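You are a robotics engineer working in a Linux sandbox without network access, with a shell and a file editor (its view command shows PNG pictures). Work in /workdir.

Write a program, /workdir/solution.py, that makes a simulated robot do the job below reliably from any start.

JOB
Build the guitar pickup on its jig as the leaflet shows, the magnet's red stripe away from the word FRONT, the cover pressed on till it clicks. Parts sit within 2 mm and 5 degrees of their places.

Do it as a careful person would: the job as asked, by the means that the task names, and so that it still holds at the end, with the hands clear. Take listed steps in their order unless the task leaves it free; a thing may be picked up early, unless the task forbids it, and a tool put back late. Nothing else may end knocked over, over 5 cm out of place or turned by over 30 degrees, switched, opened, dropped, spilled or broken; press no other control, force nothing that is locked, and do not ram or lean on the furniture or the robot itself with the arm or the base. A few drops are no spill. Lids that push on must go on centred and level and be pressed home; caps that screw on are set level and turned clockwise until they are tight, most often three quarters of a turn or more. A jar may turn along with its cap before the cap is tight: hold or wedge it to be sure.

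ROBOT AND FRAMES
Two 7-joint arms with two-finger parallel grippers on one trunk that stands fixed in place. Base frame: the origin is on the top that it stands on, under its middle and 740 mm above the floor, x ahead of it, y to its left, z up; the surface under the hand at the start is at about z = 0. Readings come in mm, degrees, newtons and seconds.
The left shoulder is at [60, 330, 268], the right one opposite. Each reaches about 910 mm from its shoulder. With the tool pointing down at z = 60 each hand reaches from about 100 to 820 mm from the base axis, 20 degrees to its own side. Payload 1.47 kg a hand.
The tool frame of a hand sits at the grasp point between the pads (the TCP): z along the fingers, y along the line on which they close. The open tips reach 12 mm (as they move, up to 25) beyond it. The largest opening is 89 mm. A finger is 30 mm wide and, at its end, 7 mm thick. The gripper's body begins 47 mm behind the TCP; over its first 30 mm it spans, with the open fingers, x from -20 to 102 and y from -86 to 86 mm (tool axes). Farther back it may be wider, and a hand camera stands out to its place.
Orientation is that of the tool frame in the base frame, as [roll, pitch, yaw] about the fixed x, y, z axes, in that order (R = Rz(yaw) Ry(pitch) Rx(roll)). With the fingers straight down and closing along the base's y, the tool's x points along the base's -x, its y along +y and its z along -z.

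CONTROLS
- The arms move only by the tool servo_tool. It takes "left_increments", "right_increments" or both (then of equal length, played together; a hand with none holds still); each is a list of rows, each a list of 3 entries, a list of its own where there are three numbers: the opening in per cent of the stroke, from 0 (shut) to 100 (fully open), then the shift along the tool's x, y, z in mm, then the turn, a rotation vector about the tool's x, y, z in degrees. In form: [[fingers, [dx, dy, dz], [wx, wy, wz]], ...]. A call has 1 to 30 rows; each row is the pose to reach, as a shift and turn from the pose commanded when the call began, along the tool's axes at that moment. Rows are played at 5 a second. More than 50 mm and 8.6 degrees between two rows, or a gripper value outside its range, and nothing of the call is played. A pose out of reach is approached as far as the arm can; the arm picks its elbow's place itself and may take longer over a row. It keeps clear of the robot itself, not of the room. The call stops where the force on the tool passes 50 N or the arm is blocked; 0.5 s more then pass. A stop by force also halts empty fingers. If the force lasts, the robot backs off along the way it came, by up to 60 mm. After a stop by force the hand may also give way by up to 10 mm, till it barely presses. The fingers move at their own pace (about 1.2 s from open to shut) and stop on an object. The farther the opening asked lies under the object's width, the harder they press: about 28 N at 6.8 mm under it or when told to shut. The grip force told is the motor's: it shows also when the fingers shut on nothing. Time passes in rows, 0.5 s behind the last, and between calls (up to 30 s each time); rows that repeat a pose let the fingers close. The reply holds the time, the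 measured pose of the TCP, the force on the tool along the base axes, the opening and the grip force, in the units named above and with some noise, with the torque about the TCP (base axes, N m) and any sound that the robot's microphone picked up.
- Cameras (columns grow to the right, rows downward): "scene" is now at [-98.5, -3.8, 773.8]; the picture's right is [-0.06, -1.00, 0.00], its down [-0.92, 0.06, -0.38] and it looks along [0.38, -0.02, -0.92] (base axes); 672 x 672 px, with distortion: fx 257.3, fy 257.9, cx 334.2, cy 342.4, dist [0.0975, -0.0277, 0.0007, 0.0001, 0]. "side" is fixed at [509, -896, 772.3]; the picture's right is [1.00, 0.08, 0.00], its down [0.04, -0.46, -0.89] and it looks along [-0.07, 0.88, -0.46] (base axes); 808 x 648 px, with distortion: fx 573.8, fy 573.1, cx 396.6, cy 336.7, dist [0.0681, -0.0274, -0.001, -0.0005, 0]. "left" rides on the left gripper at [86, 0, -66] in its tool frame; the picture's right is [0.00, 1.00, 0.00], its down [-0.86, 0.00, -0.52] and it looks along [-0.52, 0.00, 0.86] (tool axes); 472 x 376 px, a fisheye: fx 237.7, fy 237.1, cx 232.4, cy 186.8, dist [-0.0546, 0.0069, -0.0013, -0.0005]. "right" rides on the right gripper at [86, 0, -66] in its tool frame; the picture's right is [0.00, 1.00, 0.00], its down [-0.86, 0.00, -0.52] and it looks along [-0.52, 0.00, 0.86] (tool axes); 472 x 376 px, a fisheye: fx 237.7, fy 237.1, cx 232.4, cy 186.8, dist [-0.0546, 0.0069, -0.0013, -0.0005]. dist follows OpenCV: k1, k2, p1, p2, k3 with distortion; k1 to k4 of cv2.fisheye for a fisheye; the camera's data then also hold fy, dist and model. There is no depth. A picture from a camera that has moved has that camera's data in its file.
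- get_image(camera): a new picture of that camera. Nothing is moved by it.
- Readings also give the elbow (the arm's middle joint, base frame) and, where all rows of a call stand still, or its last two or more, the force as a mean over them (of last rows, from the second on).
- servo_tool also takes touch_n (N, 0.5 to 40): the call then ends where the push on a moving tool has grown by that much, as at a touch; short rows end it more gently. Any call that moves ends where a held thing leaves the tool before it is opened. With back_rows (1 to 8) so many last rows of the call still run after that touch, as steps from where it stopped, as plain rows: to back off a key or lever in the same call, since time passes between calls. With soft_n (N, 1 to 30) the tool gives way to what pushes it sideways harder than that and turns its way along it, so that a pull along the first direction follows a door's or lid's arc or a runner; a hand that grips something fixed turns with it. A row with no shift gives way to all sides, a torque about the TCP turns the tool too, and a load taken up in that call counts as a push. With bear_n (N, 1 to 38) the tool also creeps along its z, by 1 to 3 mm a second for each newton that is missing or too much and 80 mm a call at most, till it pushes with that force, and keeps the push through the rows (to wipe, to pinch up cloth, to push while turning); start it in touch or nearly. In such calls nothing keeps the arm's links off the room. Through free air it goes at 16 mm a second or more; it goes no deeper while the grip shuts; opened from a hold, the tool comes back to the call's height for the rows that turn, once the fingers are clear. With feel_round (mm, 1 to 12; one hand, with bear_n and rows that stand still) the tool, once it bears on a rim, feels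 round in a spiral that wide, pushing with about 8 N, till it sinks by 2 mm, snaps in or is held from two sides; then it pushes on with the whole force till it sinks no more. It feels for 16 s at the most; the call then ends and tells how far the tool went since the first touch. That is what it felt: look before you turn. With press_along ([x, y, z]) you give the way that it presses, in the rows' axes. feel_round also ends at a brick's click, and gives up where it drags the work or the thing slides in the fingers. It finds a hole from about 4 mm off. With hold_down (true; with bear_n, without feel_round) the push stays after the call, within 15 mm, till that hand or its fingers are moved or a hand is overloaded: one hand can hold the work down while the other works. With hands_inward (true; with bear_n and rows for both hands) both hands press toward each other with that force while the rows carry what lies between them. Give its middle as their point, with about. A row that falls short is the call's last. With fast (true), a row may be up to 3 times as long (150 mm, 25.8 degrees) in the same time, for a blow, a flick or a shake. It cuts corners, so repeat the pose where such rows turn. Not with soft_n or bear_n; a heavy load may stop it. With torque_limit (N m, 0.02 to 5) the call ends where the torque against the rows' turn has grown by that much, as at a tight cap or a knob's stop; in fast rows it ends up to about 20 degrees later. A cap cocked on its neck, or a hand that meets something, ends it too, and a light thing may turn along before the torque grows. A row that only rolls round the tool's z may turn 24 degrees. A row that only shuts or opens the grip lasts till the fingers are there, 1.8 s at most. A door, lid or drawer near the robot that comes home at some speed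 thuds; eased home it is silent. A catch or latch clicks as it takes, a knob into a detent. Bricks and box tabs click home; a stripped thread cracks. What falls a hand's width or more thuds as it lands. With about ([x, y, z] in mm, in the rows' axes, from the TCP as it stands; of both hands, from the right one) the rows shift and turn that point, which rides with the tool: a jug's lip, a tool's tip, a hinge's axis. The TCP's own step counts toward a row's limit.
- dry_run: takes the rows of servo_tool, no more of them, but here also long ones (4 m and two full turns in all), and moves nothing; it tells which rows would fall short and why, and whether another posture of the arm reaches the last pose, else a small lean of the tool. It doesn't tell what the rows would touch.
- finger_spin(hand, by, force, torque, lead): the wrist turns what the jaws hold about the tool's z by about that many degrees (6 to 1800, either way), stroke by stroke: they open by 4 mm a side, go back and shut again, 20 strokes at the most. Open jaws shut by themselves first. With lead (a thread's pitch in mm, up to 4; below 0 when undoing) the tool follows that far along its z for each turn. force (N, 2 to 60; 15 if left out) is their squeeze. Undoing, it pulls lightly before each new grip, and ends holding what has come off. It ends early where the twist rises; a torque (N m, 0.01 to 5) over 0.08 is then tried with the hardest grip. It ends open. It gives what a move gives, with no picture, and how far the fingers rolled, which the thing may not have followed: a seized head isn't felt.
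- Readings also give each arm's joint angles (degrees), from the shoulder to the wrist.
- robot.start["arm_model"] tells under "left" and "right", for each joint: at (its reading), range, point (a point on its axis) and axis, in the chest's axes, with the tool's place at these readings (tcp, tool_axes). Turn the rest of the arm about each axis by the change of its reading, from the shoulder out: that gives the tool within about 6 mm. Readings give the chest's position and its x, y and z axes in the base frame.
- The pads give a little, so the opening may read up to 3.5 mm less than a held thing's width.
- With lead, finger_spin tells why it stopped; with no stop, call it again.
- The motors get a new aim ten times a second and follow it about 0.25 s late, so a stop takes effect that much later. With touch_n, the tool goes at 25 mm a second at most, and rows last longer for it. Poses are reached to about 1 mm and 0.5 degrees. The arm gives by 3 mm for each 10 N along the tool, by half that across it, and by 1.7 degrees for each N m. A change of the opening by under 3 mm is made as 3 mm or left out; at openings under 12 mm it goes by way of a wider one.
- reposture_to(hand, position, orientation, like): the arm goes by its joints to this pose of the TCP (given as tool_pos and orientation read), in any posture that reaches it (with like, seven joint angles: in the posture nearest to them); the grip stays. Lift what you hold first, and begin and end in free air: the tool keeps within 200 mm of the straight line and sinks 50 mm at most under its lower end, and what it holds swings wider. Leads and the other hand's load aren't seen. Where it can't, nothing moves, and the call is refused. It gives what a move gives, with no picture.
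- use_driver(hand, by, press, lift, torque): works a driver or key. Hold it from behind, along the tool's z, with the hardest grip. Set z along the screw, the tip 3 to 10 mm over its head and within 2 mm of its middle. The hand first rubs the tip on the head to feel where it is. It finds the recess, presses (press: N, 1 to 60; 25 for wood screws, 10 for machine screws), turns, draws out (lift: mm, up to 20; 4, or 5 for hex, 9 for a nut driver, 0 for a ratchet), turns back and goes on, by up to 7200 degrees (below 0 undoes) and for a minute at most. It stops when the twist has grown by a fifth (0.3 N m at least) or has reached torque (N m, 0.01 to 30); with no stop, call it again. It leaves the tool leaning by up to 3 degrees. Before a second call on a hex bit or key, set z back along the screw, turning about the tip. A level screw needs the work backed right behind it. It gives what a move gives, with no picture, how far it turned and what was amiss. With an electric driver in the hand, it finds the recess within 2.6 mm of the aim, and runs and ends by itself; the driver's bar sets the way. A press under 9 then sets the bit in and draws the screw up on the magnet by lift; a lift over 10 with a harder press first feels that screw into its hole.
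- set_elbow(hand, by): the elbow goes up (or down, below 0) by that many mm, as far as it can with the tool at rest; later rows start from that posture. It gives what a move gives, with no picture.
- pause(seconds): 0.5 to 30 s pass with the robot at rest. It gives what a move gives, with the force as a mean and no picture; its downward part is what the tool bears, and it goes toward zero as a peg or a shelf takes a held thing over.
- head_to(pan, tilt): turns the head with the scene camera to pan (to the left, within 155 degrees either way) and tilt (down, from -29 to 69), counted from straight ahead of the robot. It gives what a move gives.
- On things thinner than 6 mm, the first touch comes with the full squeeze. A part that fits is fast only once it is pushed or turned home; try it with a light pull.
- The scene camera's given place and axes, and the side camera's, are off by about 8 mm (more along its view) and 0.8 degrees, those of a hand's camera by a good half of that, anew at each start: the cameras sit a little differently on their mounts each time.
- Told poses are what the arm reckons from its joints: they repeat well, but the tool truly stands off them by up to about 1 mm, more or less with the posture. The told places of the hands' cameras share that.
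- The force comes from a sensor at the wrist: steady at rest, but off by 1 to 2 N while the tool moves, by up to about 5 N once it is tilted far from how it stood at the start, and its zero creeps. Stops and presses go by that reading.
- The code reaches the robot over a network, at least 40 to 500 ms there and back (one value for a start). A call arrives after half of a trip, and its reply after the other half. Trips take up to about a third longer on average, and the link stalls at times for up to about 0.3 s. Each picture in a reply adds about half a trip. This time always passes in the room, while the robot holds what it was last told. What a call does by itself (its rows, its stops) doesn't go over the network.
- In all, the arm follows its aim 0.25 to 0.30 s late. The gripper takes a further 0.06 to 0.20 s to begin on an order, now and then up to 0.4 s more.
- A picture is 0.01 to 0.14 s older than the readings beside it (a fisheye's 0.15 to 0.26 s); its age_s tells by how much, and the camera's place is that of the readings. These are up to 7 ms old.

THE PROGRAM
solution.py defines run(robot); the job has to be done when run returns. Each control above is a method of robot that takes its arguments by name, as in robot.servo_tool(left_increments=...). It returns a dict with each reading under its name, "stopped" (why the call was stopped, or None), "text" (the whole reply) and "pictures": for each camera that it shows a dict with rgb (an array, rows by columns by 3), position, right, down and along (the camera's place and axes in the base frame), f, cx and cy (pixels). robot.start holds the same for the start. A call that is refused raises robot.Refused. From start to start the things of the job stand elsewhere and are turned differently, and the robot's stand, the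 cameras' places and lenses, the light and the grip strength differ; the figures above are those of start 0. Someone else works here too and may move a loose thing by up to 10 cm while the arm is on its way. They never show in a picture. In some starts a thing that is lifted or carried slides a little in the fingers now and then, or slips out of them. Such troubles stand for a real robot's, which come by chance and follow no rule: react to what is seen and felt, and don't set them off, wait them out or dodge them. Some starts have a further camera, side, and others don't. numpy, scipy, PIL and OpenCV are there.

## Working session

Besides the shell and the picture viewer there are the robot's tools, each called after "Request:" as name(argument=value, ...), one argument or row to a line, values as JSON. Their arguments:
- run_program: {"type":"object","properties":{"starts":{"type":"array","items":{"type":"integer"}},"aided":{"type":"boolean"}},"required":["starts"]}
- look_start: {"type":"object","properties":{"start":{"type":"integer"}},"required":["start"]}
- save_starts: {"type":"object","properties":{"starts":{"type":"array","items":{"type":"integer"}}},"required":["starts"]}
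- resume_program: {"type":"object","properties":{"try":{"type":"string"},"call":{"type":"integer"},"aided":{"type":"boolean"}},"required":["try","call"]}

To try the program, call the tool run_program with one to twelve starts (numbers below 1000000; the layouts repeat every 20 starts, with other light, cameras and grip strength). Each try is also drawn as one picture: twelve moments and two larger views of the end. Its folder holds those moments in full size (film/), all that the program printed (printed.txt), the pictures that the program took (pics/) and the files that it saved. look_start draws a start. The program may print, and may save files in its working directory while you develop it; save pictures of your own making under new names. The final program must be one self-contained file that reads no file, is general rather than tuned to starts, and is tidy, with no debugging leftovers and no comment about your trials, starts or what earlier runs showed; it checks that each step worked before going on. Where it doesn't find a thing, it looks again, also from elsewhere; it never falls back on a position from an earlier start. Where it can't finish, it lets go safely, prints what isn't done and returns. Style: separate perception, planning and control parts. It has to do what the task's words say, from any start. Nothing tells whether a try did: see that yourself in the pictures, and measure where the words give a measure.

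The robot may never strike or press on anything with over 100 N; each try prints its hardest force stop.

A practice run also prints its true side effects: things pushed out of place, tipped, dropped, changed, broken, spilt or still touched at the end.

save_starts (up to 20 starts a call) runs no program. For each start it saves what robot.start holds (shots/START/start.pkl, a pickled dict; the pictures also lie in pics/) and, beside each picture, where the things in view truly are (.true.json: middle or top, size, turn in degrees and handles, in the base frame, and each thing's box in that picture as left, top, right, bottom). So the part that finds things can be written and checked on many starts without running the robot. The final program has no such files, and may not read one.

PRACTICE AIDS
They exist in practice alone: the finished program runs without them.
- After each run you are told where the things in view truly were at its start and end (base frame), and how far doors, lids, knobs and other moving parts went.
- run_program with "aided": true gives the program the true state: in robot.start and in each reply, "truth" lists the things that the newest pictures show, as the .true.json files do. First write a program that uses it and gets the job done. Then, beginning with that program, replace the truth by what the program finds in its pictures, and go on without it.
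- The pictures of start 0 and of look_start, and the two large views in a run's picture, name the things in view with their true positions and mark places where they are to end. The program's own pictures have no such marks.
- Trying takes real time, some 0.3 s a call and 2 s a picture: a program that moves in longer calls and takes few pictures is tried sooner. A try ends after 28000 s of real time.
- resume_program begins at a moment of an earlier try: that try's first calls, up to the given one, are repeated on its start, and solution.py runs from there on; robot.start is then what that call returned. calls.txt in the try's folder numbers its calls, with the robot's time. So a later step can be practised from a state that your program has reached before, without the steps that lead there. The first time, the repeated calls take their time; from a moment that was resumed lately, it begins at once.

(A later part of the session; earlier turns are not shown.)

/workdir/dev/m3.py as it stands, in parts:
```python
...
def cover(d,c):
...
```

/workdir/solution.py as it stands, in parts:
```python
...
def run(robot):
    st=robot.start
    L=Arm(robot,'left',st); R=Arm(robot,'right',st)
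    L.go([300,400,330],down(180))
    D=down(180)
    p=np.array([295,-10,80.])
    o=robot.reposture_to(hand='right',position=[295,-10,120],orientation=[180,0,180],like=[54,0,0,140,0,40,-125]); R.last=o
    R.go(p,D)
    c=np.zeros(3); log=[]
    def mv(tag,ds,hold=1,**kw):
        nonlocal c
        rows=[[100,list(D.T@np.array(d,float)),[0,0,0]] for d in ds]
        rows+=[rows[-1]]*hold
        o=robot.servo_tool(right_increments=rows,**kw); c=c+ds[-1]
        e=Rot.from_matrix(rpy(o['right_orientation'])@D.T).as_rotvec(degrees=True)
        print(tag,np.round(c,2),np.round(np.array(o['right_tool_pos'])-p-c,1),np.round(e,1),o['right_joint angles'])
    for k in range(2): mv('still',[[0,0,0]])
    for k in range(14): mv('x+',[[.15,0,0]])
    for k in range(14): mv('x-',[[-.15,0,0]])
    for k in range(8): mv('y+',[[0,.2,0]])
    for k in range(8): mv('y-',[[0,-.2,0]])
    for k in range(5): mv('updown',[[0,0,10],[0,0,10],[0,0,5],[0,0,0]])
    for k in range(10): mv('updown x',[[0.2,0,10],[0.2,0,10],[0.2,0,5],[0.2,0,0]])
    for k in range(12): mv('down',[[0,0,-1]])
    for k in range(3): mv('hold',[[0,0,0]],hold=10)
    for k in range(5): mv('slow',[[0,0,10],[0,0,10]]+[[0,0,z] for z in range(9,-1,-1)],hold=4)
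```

View /workdir/v/a.png

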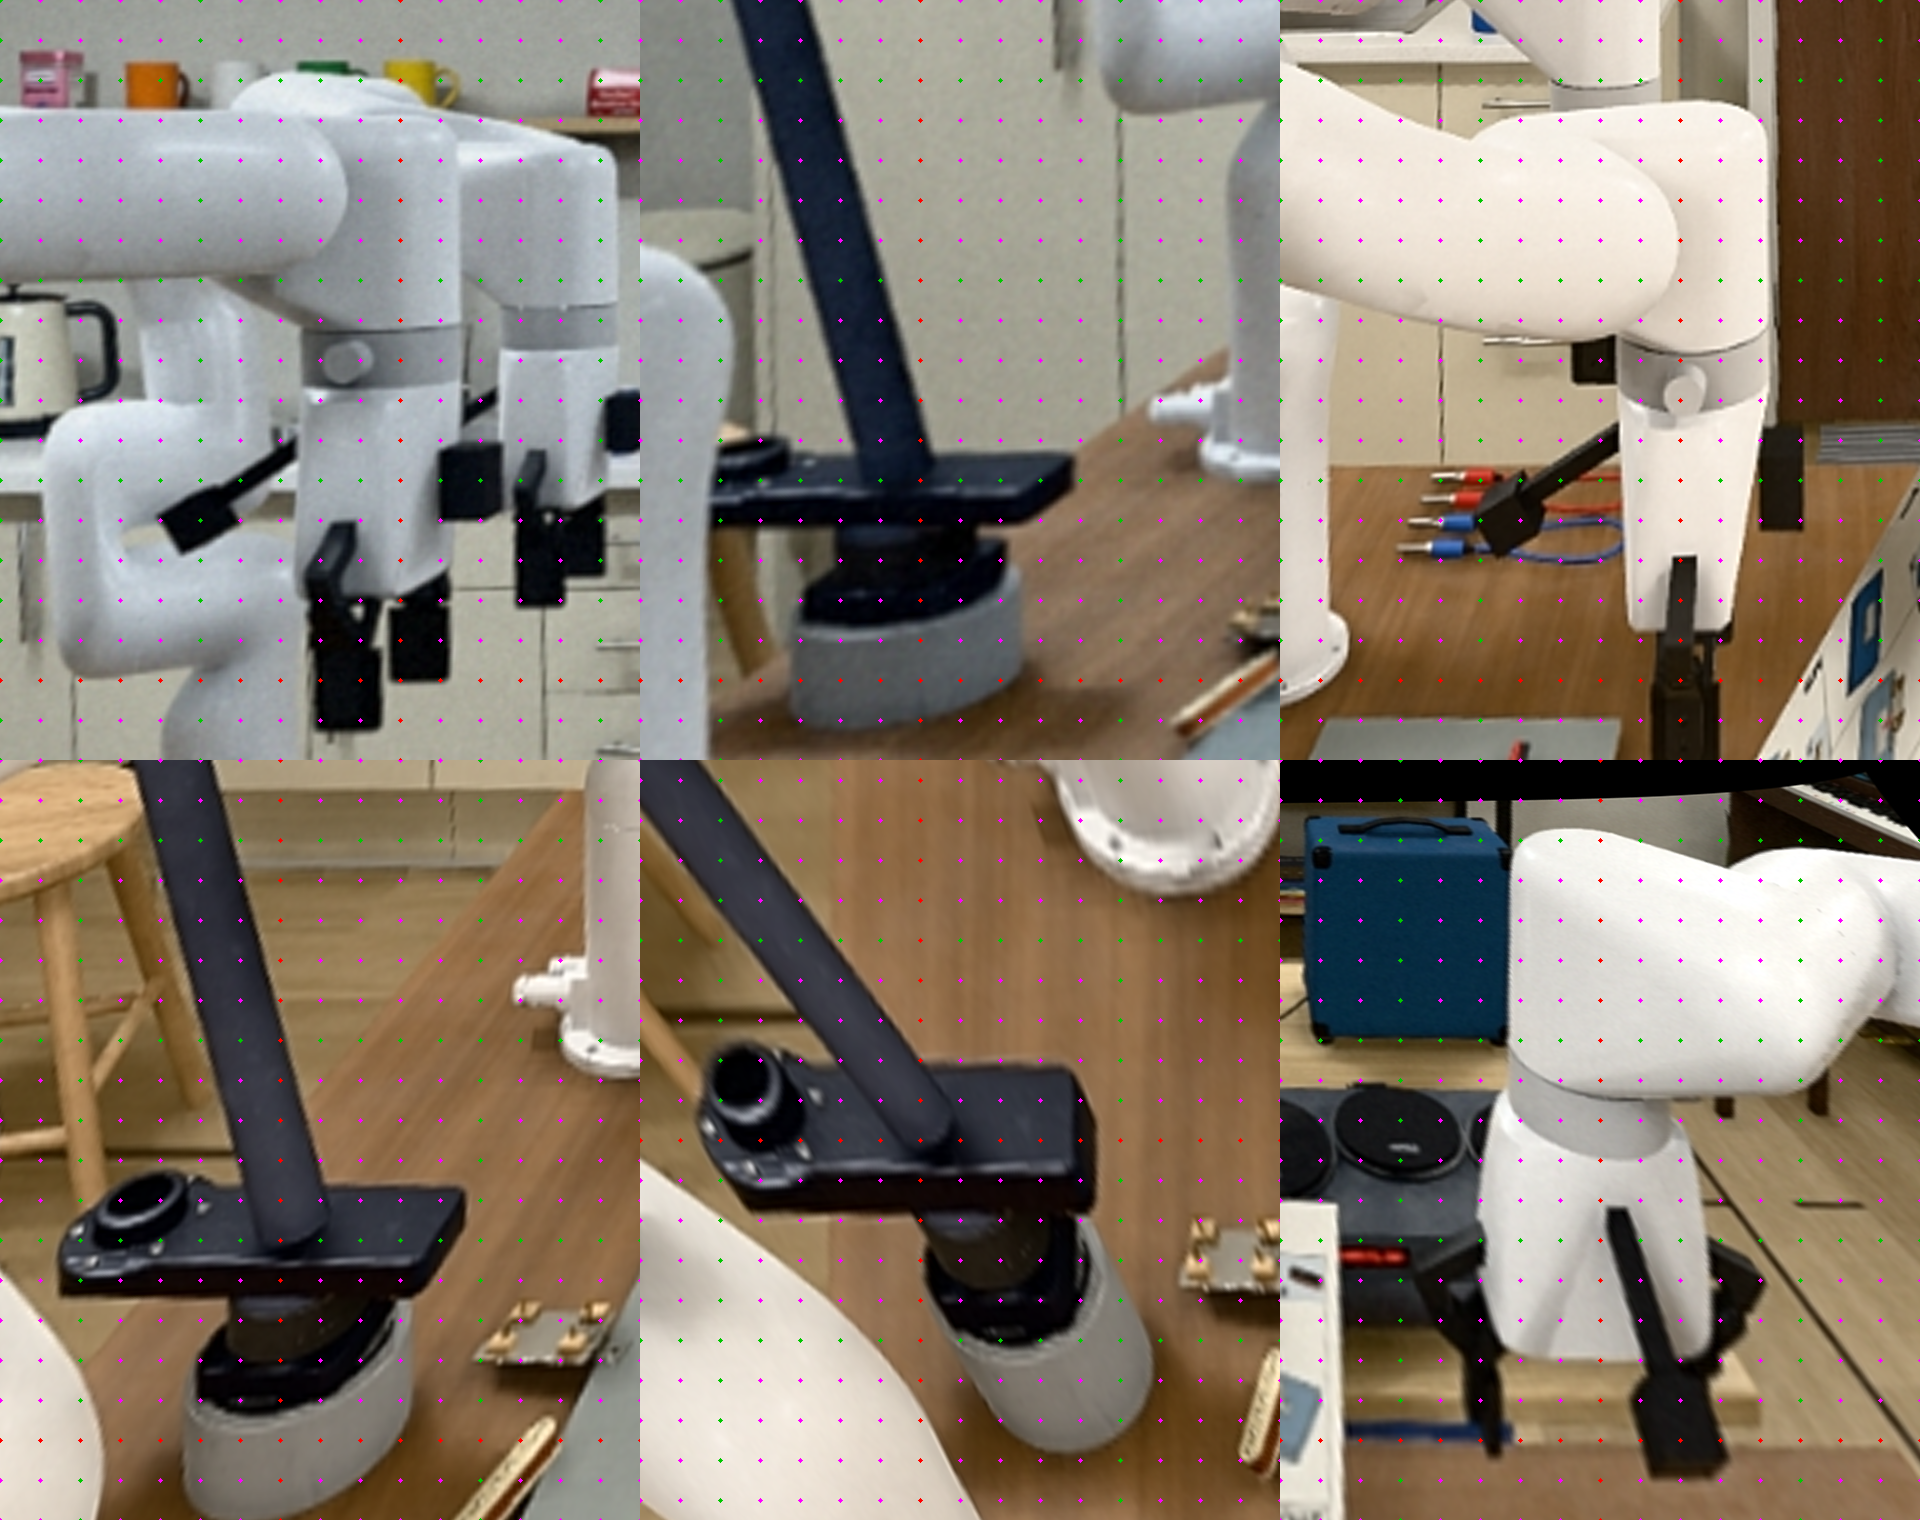

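```bash
cd /workdir/dev; cat > p1_geometry.py <<'EOF'
"""Builds a guitar pickup on its jig: baseplate, magnet, two bobbins and the cover.

The parts are found and measured by fitting their shapes to the edges in the pictures of the hand
cameras, which are calibrated on the jig. Lengths are in mm and angles in degrees; a pose is a 4 x 4 matrix.
"""
import itertools
import math
from dataclasses import dataclass, field

import cv2
import numpy as np
from numpy.linalg import inv, norm
from scipy.spatial.transform import Rotation


class Trouble(Exception):
    """A step did not go as planned."""


# ======================================================================================== geometry

def frame(rotation, position):
    pose = np.eye(4)
    pose[:3, :3], pose[:3, 3] = rotation, position
    return pose


def twist(x=0.0, y=0.0, z=0.0, rx=0.0, ry=0.0, rz=0.0):
    """The pose with this shift and this rotation vector."""
    return frame(cv2.Rodrigues(np.radians([float(rx), ry, rz]))[0], [x, y, z])


def untwist(pose):
    return np.r_[pose[:3, 3], Rotation.from_matrix(pose[:3, :3]).as_rotvec(degrees=True)]


def apply(pose, points):
    return points @ pose[:3, :3].T + pose[:3, 3]


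def wrap(angle):
    return (angle + 180.0) % 360.0 - 180.0


def heading(pose):
    return math.degrees(math.atan2(pose[1, 0], pose[0, 0]))


def tilt(pose):
    """The angle between a pose's z axis and straight up."""
    return math.degrees(math.acos(np.clip(pose[2, 2], -1, 1)))


def gap(a, b):
    """Distance and angle between two poses."""
    change = untwist(inv(a) @ b)
    return norm(change[:3]), norm(change[3:])


def pointing_down(x, y, z, yaw):
    """The tool pose with the fingers straight down and the camera standing out towards yaw."""
    return twist(x, y, z, rz=yaw) @ twist(rx=180)


def rectangle(length, width, x=0.0, y=0.0):
    return np.array([[-1, -1], [1, -1], [1, 1], [-1, 1]]) * [length / 2, width / 2] + [x, y]


def rounded(length, width, radius, steps, x=0.0, y=0.0):
    corners = rectangle(length - 2 * radius, width - 2 * radius, x, y)
    angles = np.radians(180 + 90 * np.arange(4)[:, None] + np.linspace(0, 90, steps + 1))
    outline = (corners[:, None] + radius * np.stack([np.cos(angles), np.sin(angles)], -1)).reshape(-1, 2)
    return outline[norm(outline - np.roll(outline, 1, 0), axis=1) > 1e-6]


def circle(radius, x, y):
    return rounded(2 * radius, 2 * radius, radius, 2, x, y)


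class Shape:
    """A rigid thing made of upright convex prisms, with sample points along its edges."""

    UP = np.array([0.0, 0.0, 1.0])

    def __init__(self, spacing=1.2):
        self.spacing = spacing
        self.solids = []
        self.points, self.tangents = np.zeros((0, 3)), np.zeros((0, 3))
        self.faces, self.crease = np.zeros((0, 2, 3)), np.zeros(0, bool)

    def edge(self, start, end, faces, crease):
        """Adds an edge between two faces; unless it is a crease it only shows as an outline."""
        length = norm(end - start)
        count = max(1, round(length / self.spacing))
        along = (np.arange(count)[:, None] + 0.5) / count
        self.points = np.vstack([self.points, start + along * (end - start)])
        self.tangents = np.vstack([self.tangents, np.tile((end - start) / length, (count, 1))])
        self.faces = np.vstack([self.faces, np.tile(faces, (count, 1, 1))])
        self.crease = np.r_[self.crease, [crease] * count]

    @staticmethod
    def outward(outline):
        step = np.roll(outline, -1, 0) - outline
        return np.c_[step[:, 1], -step[:, 0], np.zeros(len(step))] / norm(step, axis=1)[:, None]

    def rim(self, outline, z, face, crease=False, sides=None):
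        sides = self.outward(outline) if sides is None else np.broadcast_to(sides, (len(outline), 3))
        for start, end, side in zip(outline, np.roll(outline, -1, 0), sides):
            self.edge(np.r_[start, z], np.r_[end, z], [face, side], crease)

    def mark(self, outline, z, face=UP):
        self.rim(outline, z, face, True, face)

    def solid(self, outline, low, high):
        sides = self.outward(outline)
        self.solids.append((np.vstack([sides, self.UP, -self.UP]), np.r_[(sides[:, :2] * outline).sum(1), high, -low]))

    def prism(self, outline, low, high, crease=False):
        self.solid(outline, low, high)
        self.rim(outline, high, self.UP, crease)
        self.rim(outline, low, -self.UP, crease)
        if high - low > 3:
            self.uprights(outline, low, high)

    def uprights(self, outline, low, high):
        sides = self.outward(outline)
        for corner, before, after in zip(outline, np.roll(sides, 1, 0), sides):
            self.edge(np.r_[corner, low + 0.7], np.r_[corner, high - 0.7], [before, after], False)

    def hides(self, points, eye):
        """Which of the points this shape hides from the eye; all in the shape's own frame."""
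        hidden = np.zeros(len(points), bool)
        for normals, offsets in self.solids:
            rate = (eye - points) @ normals.T
            cross = (offsets - 0.08 - points @ normals.T) / np.where(rate == 0, 1e-9, rate)
            hidden |= np.where(rate < 0, cross, 0).max(1) < np.where(rate >= 0, cross, 1).min(1)
        return hidden

    def showing(self, eye):
        """Which edge points show from the eye."""
        facing = ((eye - self.points)[:, None] * self.faces).sum(2) > 0
        shown = np.where(self.crease, facing.any(1), facing[:, 0] != facing[:, 1])
        shown[shown] = ~self.hides(self.points[shown], eye)
        return shown

EOF
cat > p2_models.py <<'EOF'

# ======================================================================================== the things
# Each frame has x along the thing, z up and its origin under the middle. The jig's FRONT is at its -y.

BOARD_TOP = 9.0
JIG_BODY, JIG_PAD = 17.5, 26.0
PLATE_TOP, SPACER_TOP, PIN_TOP = 9.7, 14.8, 22.0
PIN_X, PIN_Y = 19.2, 7.75
BOBBIN_TOP = 10.3
SIGNS = (-1, 1)


def jig_shape():
    shape = Shape(2.5)
    shape.prism(rectangle(130, 80), 0, JIG_BODY, crease=True)
    shape.solid(rectangle(48, 26), JIG_BODY, JIG_PAD)
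    shape.rim(rectangle(48, 26), JIG_PAD, Shape.UP, crease=True)
    return shape


def baseplate_shape():
    shape = Shape()
    shape.prism(rounded(60, 32, 2.5, 2), PLATE_TOP - 1.2, PLATE_TOP)
    for end in SIGNS:
        shape.prism(rectangle(13, 12, 36 * end), 0, 1.2)
        shape.mark(circle(1.6, 36.5 * end, 0), 0.9)
        shape.solid(rectangle(1.2, 12, 29.4 * end), 0, PLATE_TOP)
        for side in SIGNS:
            shape.prism(rectangle(12.9, 8.6, 20.55 * end, 10.2 * side), PLATE_TOP, SPACER_TOP, crease=True)
            shape.prism(circle(1.15, PIN_X * end, PIN_Y * side), SPACER_TOP, PIN_TOP - 1.5)
    return shape


def magnet_shape():
    shape = Shape()
    shape.prism(rectangle(50, 10.6), 0, 5)
    shape.mark(rectangle(47.5, 4.6, 0, 2.8), 5)
    return shape


def bobbin_shape():
    shape = Shape()
    flange, coil = rounded(58, 15, 7.5, 6), rounded(56, 13, 6.5, 6)
    shape.prism(flange, 0, 1.2)
    shape.prism(coil, 1.2, BOBBIN_TOP - 1.2)
    shape.prism(flange, BOBBIN_TOP - 1.2, BOBBIN_TOP)
    for pole in range(6):
        shape.mark(circle(2.1, 9.6 * (pole - 2.5), 0), BOBBIN_TOP + 0.4)
    return shape


def cover_shape():
    shape = Shape(1.5)
    outside, inside, window = rounded(64, 36, 3.3, 3), rounded(61.4, 33, 2, 2), rounded(55.8, 26.6, 3, 3)
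    shape.rim(outside, 18.6, Shape.UP)
    shape.rim(outside, 0, -Shape.UP)
    shape.uprights(outside, 0, 18.6)
    shape.rim(window, 18.6, Shape.UP, True, -Shape.outward(window))
    shape.rim(inside, 0, -Shape.UP, False, -Shape.outward(inside))
    for side in SIGNS:
        shape.solid(rectangle(59, 1.4, 0, 17.3 * side), 0, 18.6)
        shape.solid(rectangle(1.2, 31, 31.4 * side, 0), 0, 18.6)
        shape.solid(rectangle(60, 4.5, 0, 15.7 * side), 17.6, 18.6)
        shape.solid(rectangle(3.9, 32, 30 * side, 0), 17.6, 18.6)
    return shape


def tip_reach(opening):
    """How far the finger tips lie beyond the TCP; they swing on an arc as they close."""
    return math.sqrt(52.0 ** 2 - (opening / 2 - 10) ** 2) - 26.5


def hand_boxes(opening):
    """The hand as boxes (low corner, high corner) in the tool frame."""
    tip, pad = tip_reach(opening), opening / 2
    boxes = [((-26, -58, -80), (26, 58, -47)), ((-39, -58, -125), (39, 58, -80)), ((-45, -45, -290), (45, 45, -125)),
             ((-63, -20, -122), (-39, 20, -78)), ((66, -17, -100), (103, 17, -55)), ((39, -7, -125), (70, 7, -85))]
    finger = [((-15, pad, tip - 44), (15, pad + 7, tip)), ((-9, pad + 7, tip - 44), (9, pad + 15, tip - 10)),
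              ((-15, pad, -47), (15, pad + 26, tip - 40)), ((-9, pad, -85), (9, max(62, pad + 42), -42))]
    for (x0, y0, z0), (x1, y1, z1) in finger:
        boxes += [((x0, y0, z0), (x1, y1, z1)), ((x0, -y1, z0), (x1, -y0, z1))]
    return np.array(boxes, float)


def hand_shape(opening, margin):
    """What of the hand can hide things from its own camera."""
    shape = Shape()
    for low, high in hand_boxes(opening):
        if high[0] < 40:
            shape.solid(rectangle(*(high - low + 2 * margin)[:2], *(high + low)[:2] / 2), low[2], high[2] + margin)
    return shape

EOF
cat > p3_vision.py <<'EOF'

# ======================================================================================== perception

class View:
    """One picture with the camera that took it."""

    def __init__(self, picture, tool=None, opening=None, mount=None):
        self.image = picture["rgb"].astype(np.float32)
        axes = np.column_stack([picture["right"], picture["down"], picture["along"]])
        self.told = frame(Rotation.from_matrix(axes).as_matrix(), picture["position"])
        self.focal = np.array([picture["f"], picture.get("fy", picture["f"])])
        self.centre = np.array([picture["cx"], picture["cy"]])
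        self.dist = np.asarray(picture.get("dist", np.zeros(4)))
        self.fisheye = picture.get("model") == "fisheye"
        self.tool, self.opening = tool, opening
        self.mount = np.eye(4) if mount is None else mount

    @property
    def camera(self):
        return self.told @ self.mount

    def pixels(self, points):
        """Pixels of points given in the camera's frame."""
        radius = np.hypot(points[..., 0], points[..., 1]) + 1e-9
        if self.fisheye:
            ray, terms = np.arctan2(radius, points[..., 2]), self.dist[:4]
        else:
            ray, terms = np.minimum(radius / np.maximum(points[..., 2], 1e-3), 2.2), self.dist[:2]
        bent = ray * np.polyval([*terms[::-1], 1.0], ray * ray)
        return points[..., :2] * (bent / radius)[..., None] * self.focal + self.centre

    def project(self, points):
        return self.pixels(apply(inv(self.camera), points))

    def sample(self, pixels, image=None):
        pixels = np.atleast_3d(pixels.T).T.astype(np.float32)
        return cv2.remap(self.image if image is None else image, pixels[..., 0], pixels[..., 1], cv2.INTER_CUBIC)

    def sees(self, points, others=(), margin=1.0):
        """Which points lie in the picture, hidden neither by the hand nor by the other (shape, pose) pairs."""
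        pixels = self.project(points)
        seen = (pixels > 4).all(1) & (pixels < np.array(self.image.shape[1::-1]) - 5).all(1)
        if self.fisheye:
            seen &= norm(pixels - self.centre, axis=1) < 0.97 * self.focal[0]
        if self.tool is not None:
            others = [*others, (hand_shape(self.opening, margin), self.tool)]
        for shape, pose in others:
            seen[seen] = ~shape.hides(apply(inv(pose), points[seen]), apply(inv(pose), self.camera[:3, 3]))
        return seen

    def outline(self, shape, pose, others=()):
        """The shape's edge points that show: their indices, pixels and normals in the picture."""
        index = np.flatnonzero(shape.showing(apply(inv(pose), self.camera[:3, 3])))
        index = index[self.sees(apply(pose, shape.points[index]), others)]
        pixels = self.project(apply(pose, shape.points[index]))
        along = self.project(apply(pose, shape.points[index] + 0.1 * shape.tangents[index])) - pixels
        return index, pixels, along[:, ::-1] * [-1, 1] / (norm(along, axis=1)[:, None] + 1e-9)

    def edges(self, shape, pose, reach, others=()):
        """Looks up to reach pixels across each showing edge point for the picture's edge."""
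        index, pixels, normals = self.outline(shape, pose, others)
        if not len(index):
            return Edges(index, pixels, normals, np.zeros(0), np.zeros(0))
        steps = np.arange(-reach - 1, reach + 1.01, 0.5)
        across = pixels[:, None] + steps[:, None] * normals[:, None]
        along = (normals[:, ::-1] * [1, -1])[:, None]
        profile = sum(self.sample(across + side * along) for side in (-1, 0, 1)) / 3
        slope = norm(profile[:, 2:] - profile[:, :-2], axis=2)
        before, here, after, steps = slope[:, :-2], slope[:, 1:-1], slope[:, 2:], steps[2:-2]
        merit = np.where((here >= before) & (here > after) & (here > 6), np.sqrt(here), 0)
        merit = merit * np.exp(-(steps / reach) ** 2)
        best = np.arange(len(index)), merit.argmax(1)
        bend = np.minimum(before[best] - 2 * here[best] + after[best], -1e-6)
        offset = steps[best[1]] + np.clip(0.25 * (before[best] - after[best]) / bend, -0.25, 0.25)
        weight = np.where(merit[best] > 0, np.minimum(here[best] / 25, 1), 0)
        return Edges(index, pixels + offset[:, None] * normals, normals, offset, weight)


@dataclass
class Edges:
    """Edges found in a picture for the points of a shape."""
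    index: np.ndarray
    pixels: np.ndarray
    normals: np.ndarray
    offset: np.ndarray
    weight: np.ndarray

    def misfit(self, view, shape, in_camera):
        return ((view.pixels(apply(in_camera, shape.points[self.index])) - self.pixels) * self.normals).sum(1)


def solve(misfit, weight, guess, spread, reach):
    """Robust least squares for parameters that are expected within spread of zero."""
    spread = np.asarray(spread, float)
    for _ in range(3):
        error = misfit(guess)
        slope = np.stack([(misfit(guess + 0.01 * unit) - error) / 0.01 for unit in np.eye(len(guess))], 1)
        trusted = slope * (weight / (1 + (error / max(reach / 4, 0.45)) ** 2))[:, None]
        guess = guess - np.linalg.solve(trusted.T @ slope + np.diag(spread ** -2), trusted.T @ error + guess / spread ** 2)
    return guess


def refine(shape, pose, views, spread, reaches=(4, 3, 2, 2, 1.5), others=()):
    """The pose near the given one at which the shape's edges best match those in the views."""
    change = np.zeros(6)
    for reach in reaches:
        found = [view.edges(shape, pose @ twist(*change), reach, others) for view in views]
        in_cameras = [inv(view.camera) @ pose for view in views]

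        def misfit(trial):
            moved = twist(*trial)
            return np.concatenate([e.misfit(v, shape, c @ moved) for e, v, c in zip(found, views, in_cameras)])

        change = solve(misfit, np.concatenate([e.weight for e in found]), change, spread, reach)
    return pose @ twist(*change)


def agreement(shape, pose, view, others=()):
    """The share of the shape's showing edge points that lie on an edge of the picture."""
    found = view.edges(shape, pose, 2.5, others)
    return float(((abs(found.offset) < 0.9) & (found.weight > 0)).sum() / max(len(found.index), 30))


def calibrate(shape, pose, views):
    """Finds how the camera sits on its mount, and the jig's pose, from views of the jig at a known height."""
    spread = [20, 20, 0.01, 0.3, 0.3, 5] + [8, 8, 12, 1, 1, 1]
    change = np.zeros(12)
    for reach in (14, 12, 9, 7, 5, 4, 3, 2, 2, 1.5):
        found = [view.edges(shape, pose @ twist(*change[:6]), reach) for view in views]

        def misfit(trial):
            moved, mount = pose @ twist(*trial[:6]), twist(*trial[6:])
            return np.concatenate([e.misfit(v, shape, inv(v.told @ mount) @ moved) for e, v in zip(found, views)])

        change = solve(misfit, np.concatenate([e.weight for e in found]), change, spread, reach)
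        for view in views:
            view.mount = twist(*change[6:])
    return pose @ twist(*change[:6]), twist(*change[6:])

EOF
cat > x_hand.py <<'EOF'

import pickle
np.set_printoptions(suppress=True,precision=2,linewidth=200)
SH=[]
def show(T): return np.round(np.r_[T[:3,3],Rotation.from_matrix(T[:3,:3]).as_euler('xyz',degrees=True)],2)
class Hand:
    def __init__(self, robot, side):
        self.robot, self.side, self.state = robot, side, robot.start
        self.asked=89.; self.mount=None; self.shoulder=np.array([60,330 if side=='left' else -330])
    def read(self,k): return self.state[self.side+'_'+k]
    @property
    def pose(self): return frame(Rotation.from_euler('xyz',self.read('orientation'),degrees=True).as_matrix(),self.read('tool_pos'))
    def play(self, poses, **kw):
        here=inv(self.pose)
        rows=[]
        for p in poses:
            d=untwist(here@p); rows.append([min(100,max(0,self.asked/0.889)),list(d[:3]),list(d[3:])])
        self.state=self.robot.servo_tool(**{self.side+'_increments':rows},**kw)
        for k in self.state:
            if 'sound' in k or 'hear' in k: print('SOUND',k,self.state[k])
        return self.state['stopped']
    def line(self, goal, step=30, **kw):
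        a=self.pose; d=untwist(inv(a)@goal); n=min(29,max(1,math.ceil(norm(d[:3])/step),math.ceil(norm(d[3:])/8)))
        return self.play([a@twist(*(d*k/n)) for k in list(range(1,n+1))+[n]],**kw)
    def az(self,p): return math.degrees(math.atan2(*(p[:2,3]-self.shoulder)[::-1]))
    def goto(self, goal):
        a=self.pose; y0=self.az(a)+wrap(heading(a)-self.az(a)); y1=self.az(goal)+wrap(heading(goal)-self.az(goal))
        n=max(1,math.ceil(abs(y1-y0)/8),math.ceil(norm(goal[:3,3]-a[:3,3])/35))
        P=[pointing_down(*(a[:3,3]+(goal[:3,3]-a[:3,3])*k/n),y0+(y1-y0)*k/n) for k in range(1,n+1)]
        while P:
            s=self.play(P[:20]+([P[-1]] if len(P)<=20 else [])); P=P[20:]
            if s: print('STOP',s)
    def travel(self,goal,h=105):
        a=self.pose
        if a[2,3]<h-2: a[2,3]=h; self.goto(a)
        b=goal.copy(); b[2,3]=max(h,b[2,3]); self.goto(b)
        if goal[2,3]<h: self.goto(goal)
    def grip(self,w):
        self.asked=w; p=self.pose; self.play([p]*6)
        print(' grip',w,self.read('gripper_width'),self.read('gripper_force'),self.read('force'))
    def creep(self, goal, step=1.5, touch=None, gain=0.6, log=True):
        for _ in range(30):
            a=self.pose; d=untwist(inv(a)@goal); left=d[2]
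            if left<0.7: return None
            d*=gain; d[2]=left/max(1,round(left/step-0.2))
            s=self.play([a@twist(*d)],**({'touch_n':touch} if touch else {}))
            if log: print('   creep',untwist(inv(goal)@self.pose),self.read('force'),self.read('gripper_width'),(s or '')[:70])
            if s: return s
    def look(self,tag=''):
        o=self.robot.get_image(camera=self.side); p=o['pictures'][self.side]
        SH.append(dict(p,tag=tag,side=self.side,tool=self.pose,opening=self.read('gripper_width'),mount=self.mount,truth=o.get('truth')))
        pickle.dump(SH,open('snaps.pkl','wb'))
        return View(p,self.pose,self.read('gripper_width'),self.mount)
def truth(state,name):
    for t in state['truth']:
        if t['name']==name: return t
def calib(hand,J):
    s=1 if hand.side=='right' else -1
    x,y=J[:2,3]
    hand.asked=32; hand.travel(pointing_down(x,y,70,90*s))
    hand.line(pointing_down(x,y,52,90*s),step=1.5,touch_n=3)
    z=hand.pose[2,3]-tip_reach(32); print('pad z',z, hand.read('force'))
    hand.asked=89; J=J.copy(); J[2,3]=z-JIG_PAD
    V=[]
    for yaw,back,side,h in [(90,20,0,85),(90,-40,0,170),(180,15,0,85),(140,0,70,150),(45,0,-50,130),(0,15,0,85)]:
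        hand.travel(pointing_down(x,y,h,yaw*s)@twist(back,side),85); V.append(hand.look('cal'))
    J,hand.mount=calibrate(jig_shape(),J,V)
    print(hand.side,'jig',show(J),'mount',show(hand.mount),[round(agreement(jig_shape(),J,v),2) for v in V])
    hand.jig=J
EOF
cat > e5.py <<'EOF'
def measure(hand,shape,P,tag,yaws,others=()):
    V=[]
    for yaw in yaws:
        hand.asked=89
        hand.travel(pointing_down(P[0,3],P[1,3],P[2,3]+55,yaw)@twist(10)); V.append(hand.look(tag))
    P=refine(shape,P,V,[3,3,2,2,2,3],(6,5,4,3,2,2,1.5),others)
    print(tag,show(P),[round(agreement(shape,P,v,others),2) for v in V])
    return P
def pick_place(hand,name,shape,G,width,seat,lift,P,others,press=6):
    """G: tool in part frame"""
    goal=P@G; hand.asked=width+10
    hand.travel(twist(z=25)@goal); hand.line(twist(z=4)@goal); hand.creep(goal,2,touch=5)
    hand.grip(width-8)
    held=inv(hand.pose)@P; print('held0',show(inv(held)))
    hand.line(twist(z=15)@hand.pose,step=5); print(' lifted',hand.read('gripper_width'),hand.read('force'))
    hand.travel(twist(z=lift+8)@seat@inv(held))
    v=hand.look(name+' held')
    H=refine(shape,hand.pose@held,[v],[2,2,.5,1,1,3]); held=inv(hand.pose)@H
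    print('held1',show(inv(held)),agreement(shape,H,v),'free',show(inv(inv(hand.pose)@refine(shape,H,[v],[5,5,5,5,5,5]))))
    goal=seat@inv(held)
    hand.line(twist(z=lift+4)@goal)
    s=hand.creep(twist(z=-3)@goal,touch=press)
    print('seat err',untwist(inv(seat)@hand.pose@held)); print([l for l in hand.state['text'].split('\n') if not l.startswith(('left','right','chest','head'))])
    hand.look(name+' seated')
    return held
def release(hand,width):
    hand.grip(width+7); hand.line(twist(z=30)@hand.pose,step=6)
def run(robot):
    st=robot.start
    L,R=Hand(robot,'left'),Hand(robot,'right')
    def part(n):
        t=truth(st,n); return twist(*t['centre'][:2],t['foot_top_z'][0],rz=t['yaw'])
    J=part('pickup jig')
    park={L:pointing_down(330,440,280,-90),R:pointing_down(330,-440,280,90)}
    L.goto(park[L]); calib(R,J); R.travel(park[R]); calib(L,J)
    plate,mag,bob,cov=baseplate_shape(),magnet_shape(),bobbin_shape(),cover_shape()
    P=part('pickup baseplate'); yaw=heading(P)
    P=measure(L,plate,P,'plate',[yaw-45,yaw])
    held=pick_place(L,'plate',plate,pointing_down(0,0,4+tip_reach(31),0),32,L.jig@twist(z=JIG_BODY),9,P,[])
    release(L,32)
    B=measure(L,plate,L.jig@twist(z=JIG_BODY),'plate on jig',[-90,-150]); rel=inv(L.jig)@B; print('plate in jig',show(rel))
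    P=measure(L,mag,part('bar magnet'),'magnet',[45,90])
    pick_place(L,'magnet',mag,pointing_down(0,0,2+tip_reach(10),0),11,L.jig@rel@twist(z=PLATE_TOP),6,P,[],3)
    release(L,11)
    M=measure(L,mag,L.jig@rel@twist(z=PLATE_TOP),'magnet on jig',[-90,-150],[(plate,B)]); print('magnet in plate',show(inv(B)@M))
    L.travel(park[L])
EOF
cat p1_geometry.py p2_models.py p3_vision.py x_hand.py e5.py > ../solution.py
```

```text
(no output)
```

Request:
run_program(
  starts=[19],
  aided=true,
)

```text
start 19: the program ran to its end; ended at 204 s after 114 calls; force stops 0; side effects: none; picture: runs/007_start19/film.png
truly, at the start (base frame, mm): pickup baseplate middle [157.0, 96.0, 11.0], turned -85.0 degrees; bar magnet middle [340.0, 130.0, 20.0], turned 90.0 degrees; black coil bobbin middle [446.0, 56.0, 6.0], turned 145.0 degrees; cream coil bobbin middle [201.0, -10.0, 15.0], turned -123.0 degrees; pickup cover middle [293.0, -150.0, 19.0], turned -90.0 degrees; pickup jig middle [295.0, -10.0, 22.0], turned -90.0 degrees; guitar pickup leaflet middle [600.0, 64.0, 133.0], turned -90.0 degrees; pickup work board middle [295.0, -10.0, 9.0], turned -90.0 degrees; blue pedal lead middle [314.0, 453.0, 4.0]; blue patch plug middle [205.0, 432.0, 7.0], turned -90.0 degrees; drum pad set volume knob middle [811.0, -270.0, 84.0], turned to 0.0 degrees (shut 0.0, open 270.0); yellow pedal lead middle [314.0, -473.0, 4.0]; blue patch plug middle [205.0, 474.0, 7.0], turned -90.0 degrees
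truly, at the end (base frame, mm): pickup baseplate middle [295.0, -11.0, 38.0], turned -90.0 degrees; bar magnet middle [295.0, -10.0, 39.0], turned -90.0 degrees; black coil bobbin middle [446.0, 56.0, 6.0], turned 145.0 degrees; cream coil bobbin middle [201.0, -10.0, 15.0], turned -123.0 degrees; pickup cover middle [293.0, -150.0, 19.0], turned -90.0 degrees; blue pedal lead middle [314.0, 453.0, 4.0]; yellow pedal lead middle [314.0, -473.0, 4.0]; red pedal lead middle [314.0, 537.0, 4.0]; yellow patch plug middle [205.0, -452.0, 7.0], turned -90.0 degrees; blue patch plug middle [205.0, 432.0, 7.0], turned -90.0 degrees; blue patch plug middle [205.0, 474.0, 7.0], turned -90.0 degrees; green pedal lead middle [314.0, -557.0, 4.0]; yellow patch plug middle [205.0, -494.0, 7.0], turned -90.0 degrees; red patch plug middle [205.0, 516.0, 7.0], turned -90.0 degrees; green patch plug middle [205.0, -536.0, 7.0], turned -90.0 degrees; red patch plug middle [205.0, 558.0, 7.0], turned -90.0 degrees
truly, parts that move: drum pad set volume knob turns from 0 (shut) to 270 (open) degrees: 0 at the start, 0 to 0 on the way, 0 at the end
[-1.7, -0.4, 1.4] 42.1 
   creep [ 0.06  0.09 -0.22  0.03  0.03 -0.23] [-1.5, 0.2, 1.6] 42.1 
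 grip 24 31.6 26.7 [-0.1, -0.1, 0.6]
held0 [ -0.12  -0.07  29.65 179.98  -0.04  -0.27]
 lifted 31.6 [-0.1, 0.0, 0.3]
held1 [   0.84   -0.27   30.11 -179.9     0.35    0.12] 0.4292929292929293 free [   2.91   -1.2    32.82 -177.64   -0.92   -0.15]
   creep [  0.38  -0.01 -14.65   0.08  -0.17   0.34] [0.0, 0.0, 0.1] 31.6 
   creep [ -0.01  -0.21 -13.55  -0.03   0.42  -0.17] [-1.0, 1.4, 2.2] 31.6 
   creep [  0.19  -0.21 -13.45   0.17   0.22  -0.07] [-1.5, 2.6, 5.9] 31.6 
   creep [  0.19  -0.61 -13.44  -0.12   0.22   0.13] [-1.9, 2.1, 7.6] 31.6 
   creep [  0.3   -0.19 -11.95  -0.13   0.32   0.03] [-1.3, 3.3, 9.7] 31.6 
   creep [  0.1   -0.39 -11.45  -0.02   0.22   0.13] [-1.7, 3.6, 11.4] 31.6 
   creep [-0.18 -0.17 -8.95  0.07 -0.08 -0.16] [-1.3, 3.1, 10.3] 31.6 
   creep [-0.37 -0.36 -7.44  0.07 -0.28 -0.16] [-1.2, 4.7, 11.3] 31.6 
   creep [-0.27 -0.36 -7.34  0.07 -0.38 -0.16] [-1.8, 5.3, 13.2] 31.6 
   creep [-0.17 -0.26 -7.54  0.17 -0.38 -0.06] [-0.2, 0.9, 2.0] 31.6 stopped in row 1 (left hand): the force on the tool changed by as much
seat err [-0.32  0.32  4.55  0.17  0.38  0.06]
['t: 119.1', "stopped in row 1 (left hand): the force on the tool changed by as much as was asked; the commanded pose now lies on the row's line, as far along as the tool got"]
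 grip 39 38.2 0.1 [0.0, -0.3, 0.5]
plate on jig [295.32 -10.14  19.26   1.23   0.69 -89.79] [0.76, 0.9]
plate in jig [-0.39 -0.01 18.51  0.9   0.62  0.1 ]
magnet [340.61 129.99  15.99  -0.27  -0.22  89.75] [0.31, 0.74]
   creep [ 0.02 -0.77 -1.55 -0.03  0.28  0.05] [-0.3, 0.1, 0.6] 20.7 
   creep [-0.08  0.22 -0.65  0.07 -0.22  0.05] [0.1, -0.1, 0.7] 20.7 
 grip 3 10.9 17.5 [0.2, 0.0, 0.8]
held0 [ -0.08  -0.32  28.01 179.97   0.22  -0.05]
 lifted 10.9 [0.0, 0.4, 0.0]
held1 [  0.03   0.05  27.97 179.98  -0.15   0.8 ] 0.6956521739130435 free [   0.77    0.     29.31 -179.95   -1.27    0.68]
   creep [  0.55  -0.41 -13.18   0.18   0.03   0.11] [0.4, -0.1, 0.6] 10.9 stopped in row 1 (left hand): the force on the tool changed by as much
seat err [ 0.56  0.45 10.18  0.19 -0.03 -0.11]
['t: 180.9', "stopped in row 1 (left hand): the force on the tool changed by as much as was asked; the commanded pose now lies on the row's line, as far along as the tool got"]
 grip 18 18.3 0.1 [0.1, -0.4, 1.4]
magnet on jig [294.57 -10.46  28.46  -0.56   0.52 -90.14] [0.89, 0.87]
magnet in plate [ 0.2  -0.55  9.22 -1.79 -0.18 -0.35]
```

```bash
cd /workdir; ls; ls runs dev; cat dev/p1_geometry.py
```

```text
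dev
pics
runs
shots
solution.py
start0
v
dev:
cal4.pkl
cal4b.pkl
e1.py
e2.py
e3.py
e4.py
e5.py
lib0.py
m1.py
m2.py
m3.py
m4.py
mont.py
p1_geometry.py
p2_models.py
p3_vision.py
vis.py
x_hand.py

runs:
002_start7
003_start7
004_start4
005_start19
006_start19
007_start19
"""Builds a guitar pickup on its jig: baseplate, magnet, two bobbins and the cover.

The parts are found and measured by fitting their shapes to the edges in the pictures of the hand
cameras, which are calibrated on the jig. Lengths are in mm and angles in degrees; a pose is a 4 x 4 matrix.
"""
import itertools
import math
from dataclasses import dataclass, field

import cv2
import numpy as np
from numpy.linalg import inv, norm
from scipy.spatial.transform import Rotation


class Trouble(Exception):
    """A step did not go as planned."""


# ======================================================================================== geometry

def frame(rotation, position):
    pose = np.eye(4)
    pose[:3, :3], pose[:3, 3] = rotation, position
    return pose


def twist(x=0.0, y=0.0, z=0.0, rx=0.0, ry=0.0, rz=0.0):
    """The pose with this shift and this rotation vector."""
    return frame(cv2.Rodrigues(np.radians([float(rx), ry, rz]))[0], [x, y, z])


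def untwist(pose):
    return np.r_[pose[:3, 3], Rotation.from_matrix(pose[:3, :3]).as_rotvec(degrees=True)]


def apply(pose, points):
    return points @ pose[:3, :3].T + pose[:3, 3]


def wrap(angle):
    return (angle + 180.0) % 360.0 - 180.0


def heading(pose):
    return math.degrees(math.atan2(pose[1, 0], pose[0, 0]))


def tilt(pose):
    """The angle between a pose's z axis and straight up."""
    return math.degrees(math.acos(np.clip(pose[2, 2], -1, 1)))


def gap(a, b):
    """Distance and angle between two poses."""
    change = untwist(inv(a) @ b)
    return norm(change[:3]), norm(change[3:])


def pointing_down(x, y, z, yaw):
    """The tool pose with the fingers straight down and the camera standing out towards yaw."""
    return twist(x, y, z, rz=yaw) @ twist(rx=180)


def rectangle(length, width, x=0.0, y=0.0):
    return np.array([[-1, -1], [1, -1], [1, 1], [-1, 1]]) * [length / 2, width / 2] + [x, y]


def rounded(length, width, radius, steps, x=0.0, y=0.0):
    corners = rectangle(length - 2 * radius, width - 2 * radius, x, y)
    angles = np.radians(180 + 90 * np.arange(4)[:, None] + np.linspace(0, 90, steps + 1))
    outline = (corners[:, None] + radius * np.stack([np.cos(angles), np.sin(angles)], -1)).reshape(-1, 2)
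    return outline[norm(outline - np.roll(outline, 1, 0), axis=1) > 1e-6]


def circle(radius, x, y):
    return rounded(2 * radius, 2 * radius, radius, 2, x, y)


class Shape:
    """A rigid thing made of upright convex prisms, with sample points along its edges."""

    UP = np.array([0.0, 0.0, 1.0])

    def __init__(self, spacing=1.2):
        self.spacing = spacing
        self.solids = []
        self.points, self.tangents = np.zeros((0, 3)), np.zeros((0, 3))
        self.faces, self.crease = np.zeros((0, 2, 3)), np.zeros(0, bool)

    def edge(self, start, end, faces, crease):
        """Adds an edge between two faces; unless it is a crease it only shows as an outline."""
        length = norm(end - start)
        count = max(1, round(length / self.spacing))
        along = (np.arange(count)[:, None] + 0.5) / count
        self.points = np.vstack([self.points, start + along * (end - start)])
        self.tangents = np.vstack([self.tangents, np.tile((end - start) / length, (count, 1))])
        self.faces = np.vstack([self.faces, np.tile(faces, (count, 1, 1))])
        self.crease = np.r_[self.crease, [crease] * count]

    @staticmethod
    def outward(outline):
        step = np.roll(outline, -1, 0) - outline
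        return np.c_[step[:, 1], -step[:, 0], np.zeros(len(step))] / norm(step, axis=1)[:, None]

    def rim(self, outline, z, face, crease=False, sides=None):
        sides = self.outward(outline) if sides is None else np.broadcast_to(sides, (len(outline), 3))
        for start, end, side in zip(outline, np.roll(outline, -1, 0), sides):
            self.edge(np.r_[start, z], np.r_[end, z], [face, side], crease)

    def mark(self, outline, z, face=UP):
        self.rim(outline, z, face, True, face)

    def solid(self, outline, low, high):
        sides = self.outward(outline)
        self.solids.append((np.vstack([sides, self.UP, -self.UP]), np.r_[(sides[:, :2] * outline).sum(1), high, -low]))

    def prism(self, outline, low, high, crease=False):
        self.solid(outline, low, high)
        self.rim(outline, high, self.UP, crease)
        self.rim(outline, low, -self.UP, crease)
        if high - low > 3:
            self.uprights(outline, low, high)

    def uprights(self, outline, low, high):
        sides = self.outward(outline)
        for corner, before, after in zip(outline, np.roll(sides, 1, 0), sides):
            self.edge(np.r_[corner, low + 0.7], np.r_[corner, high - 0.7], [before, after], False)

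    def hides(self, points, eye):
        """Which of the points this shape hides from the eye; all in the shape's own frame."""
        hidden = np.zeros(len(points), bool)
        for normals, offsets in self.solids:
            rate = (eye - points) @ normals.T
            cross = (offsets - 0.08 - points @ normals.T) / np.where(rate == 0, 1e-9, rate)
            hidden |= np.where(rate < 0, cross, 0).max(1) < np.where(rate >= 0, cross, 1).min(1)
        return hidden

    def showing(self, eye):
        """Which edge points show from the eye."""
        facing = ((eye - self.points)[:, None] * self.faces).sum(2) > 0
        shown = np.where(self.crease, facing.any(1), facing[:, 0] != facing[:, 1])
        shown[shown] = ~self.hides(self.points[shown], eye)
        return shown
```

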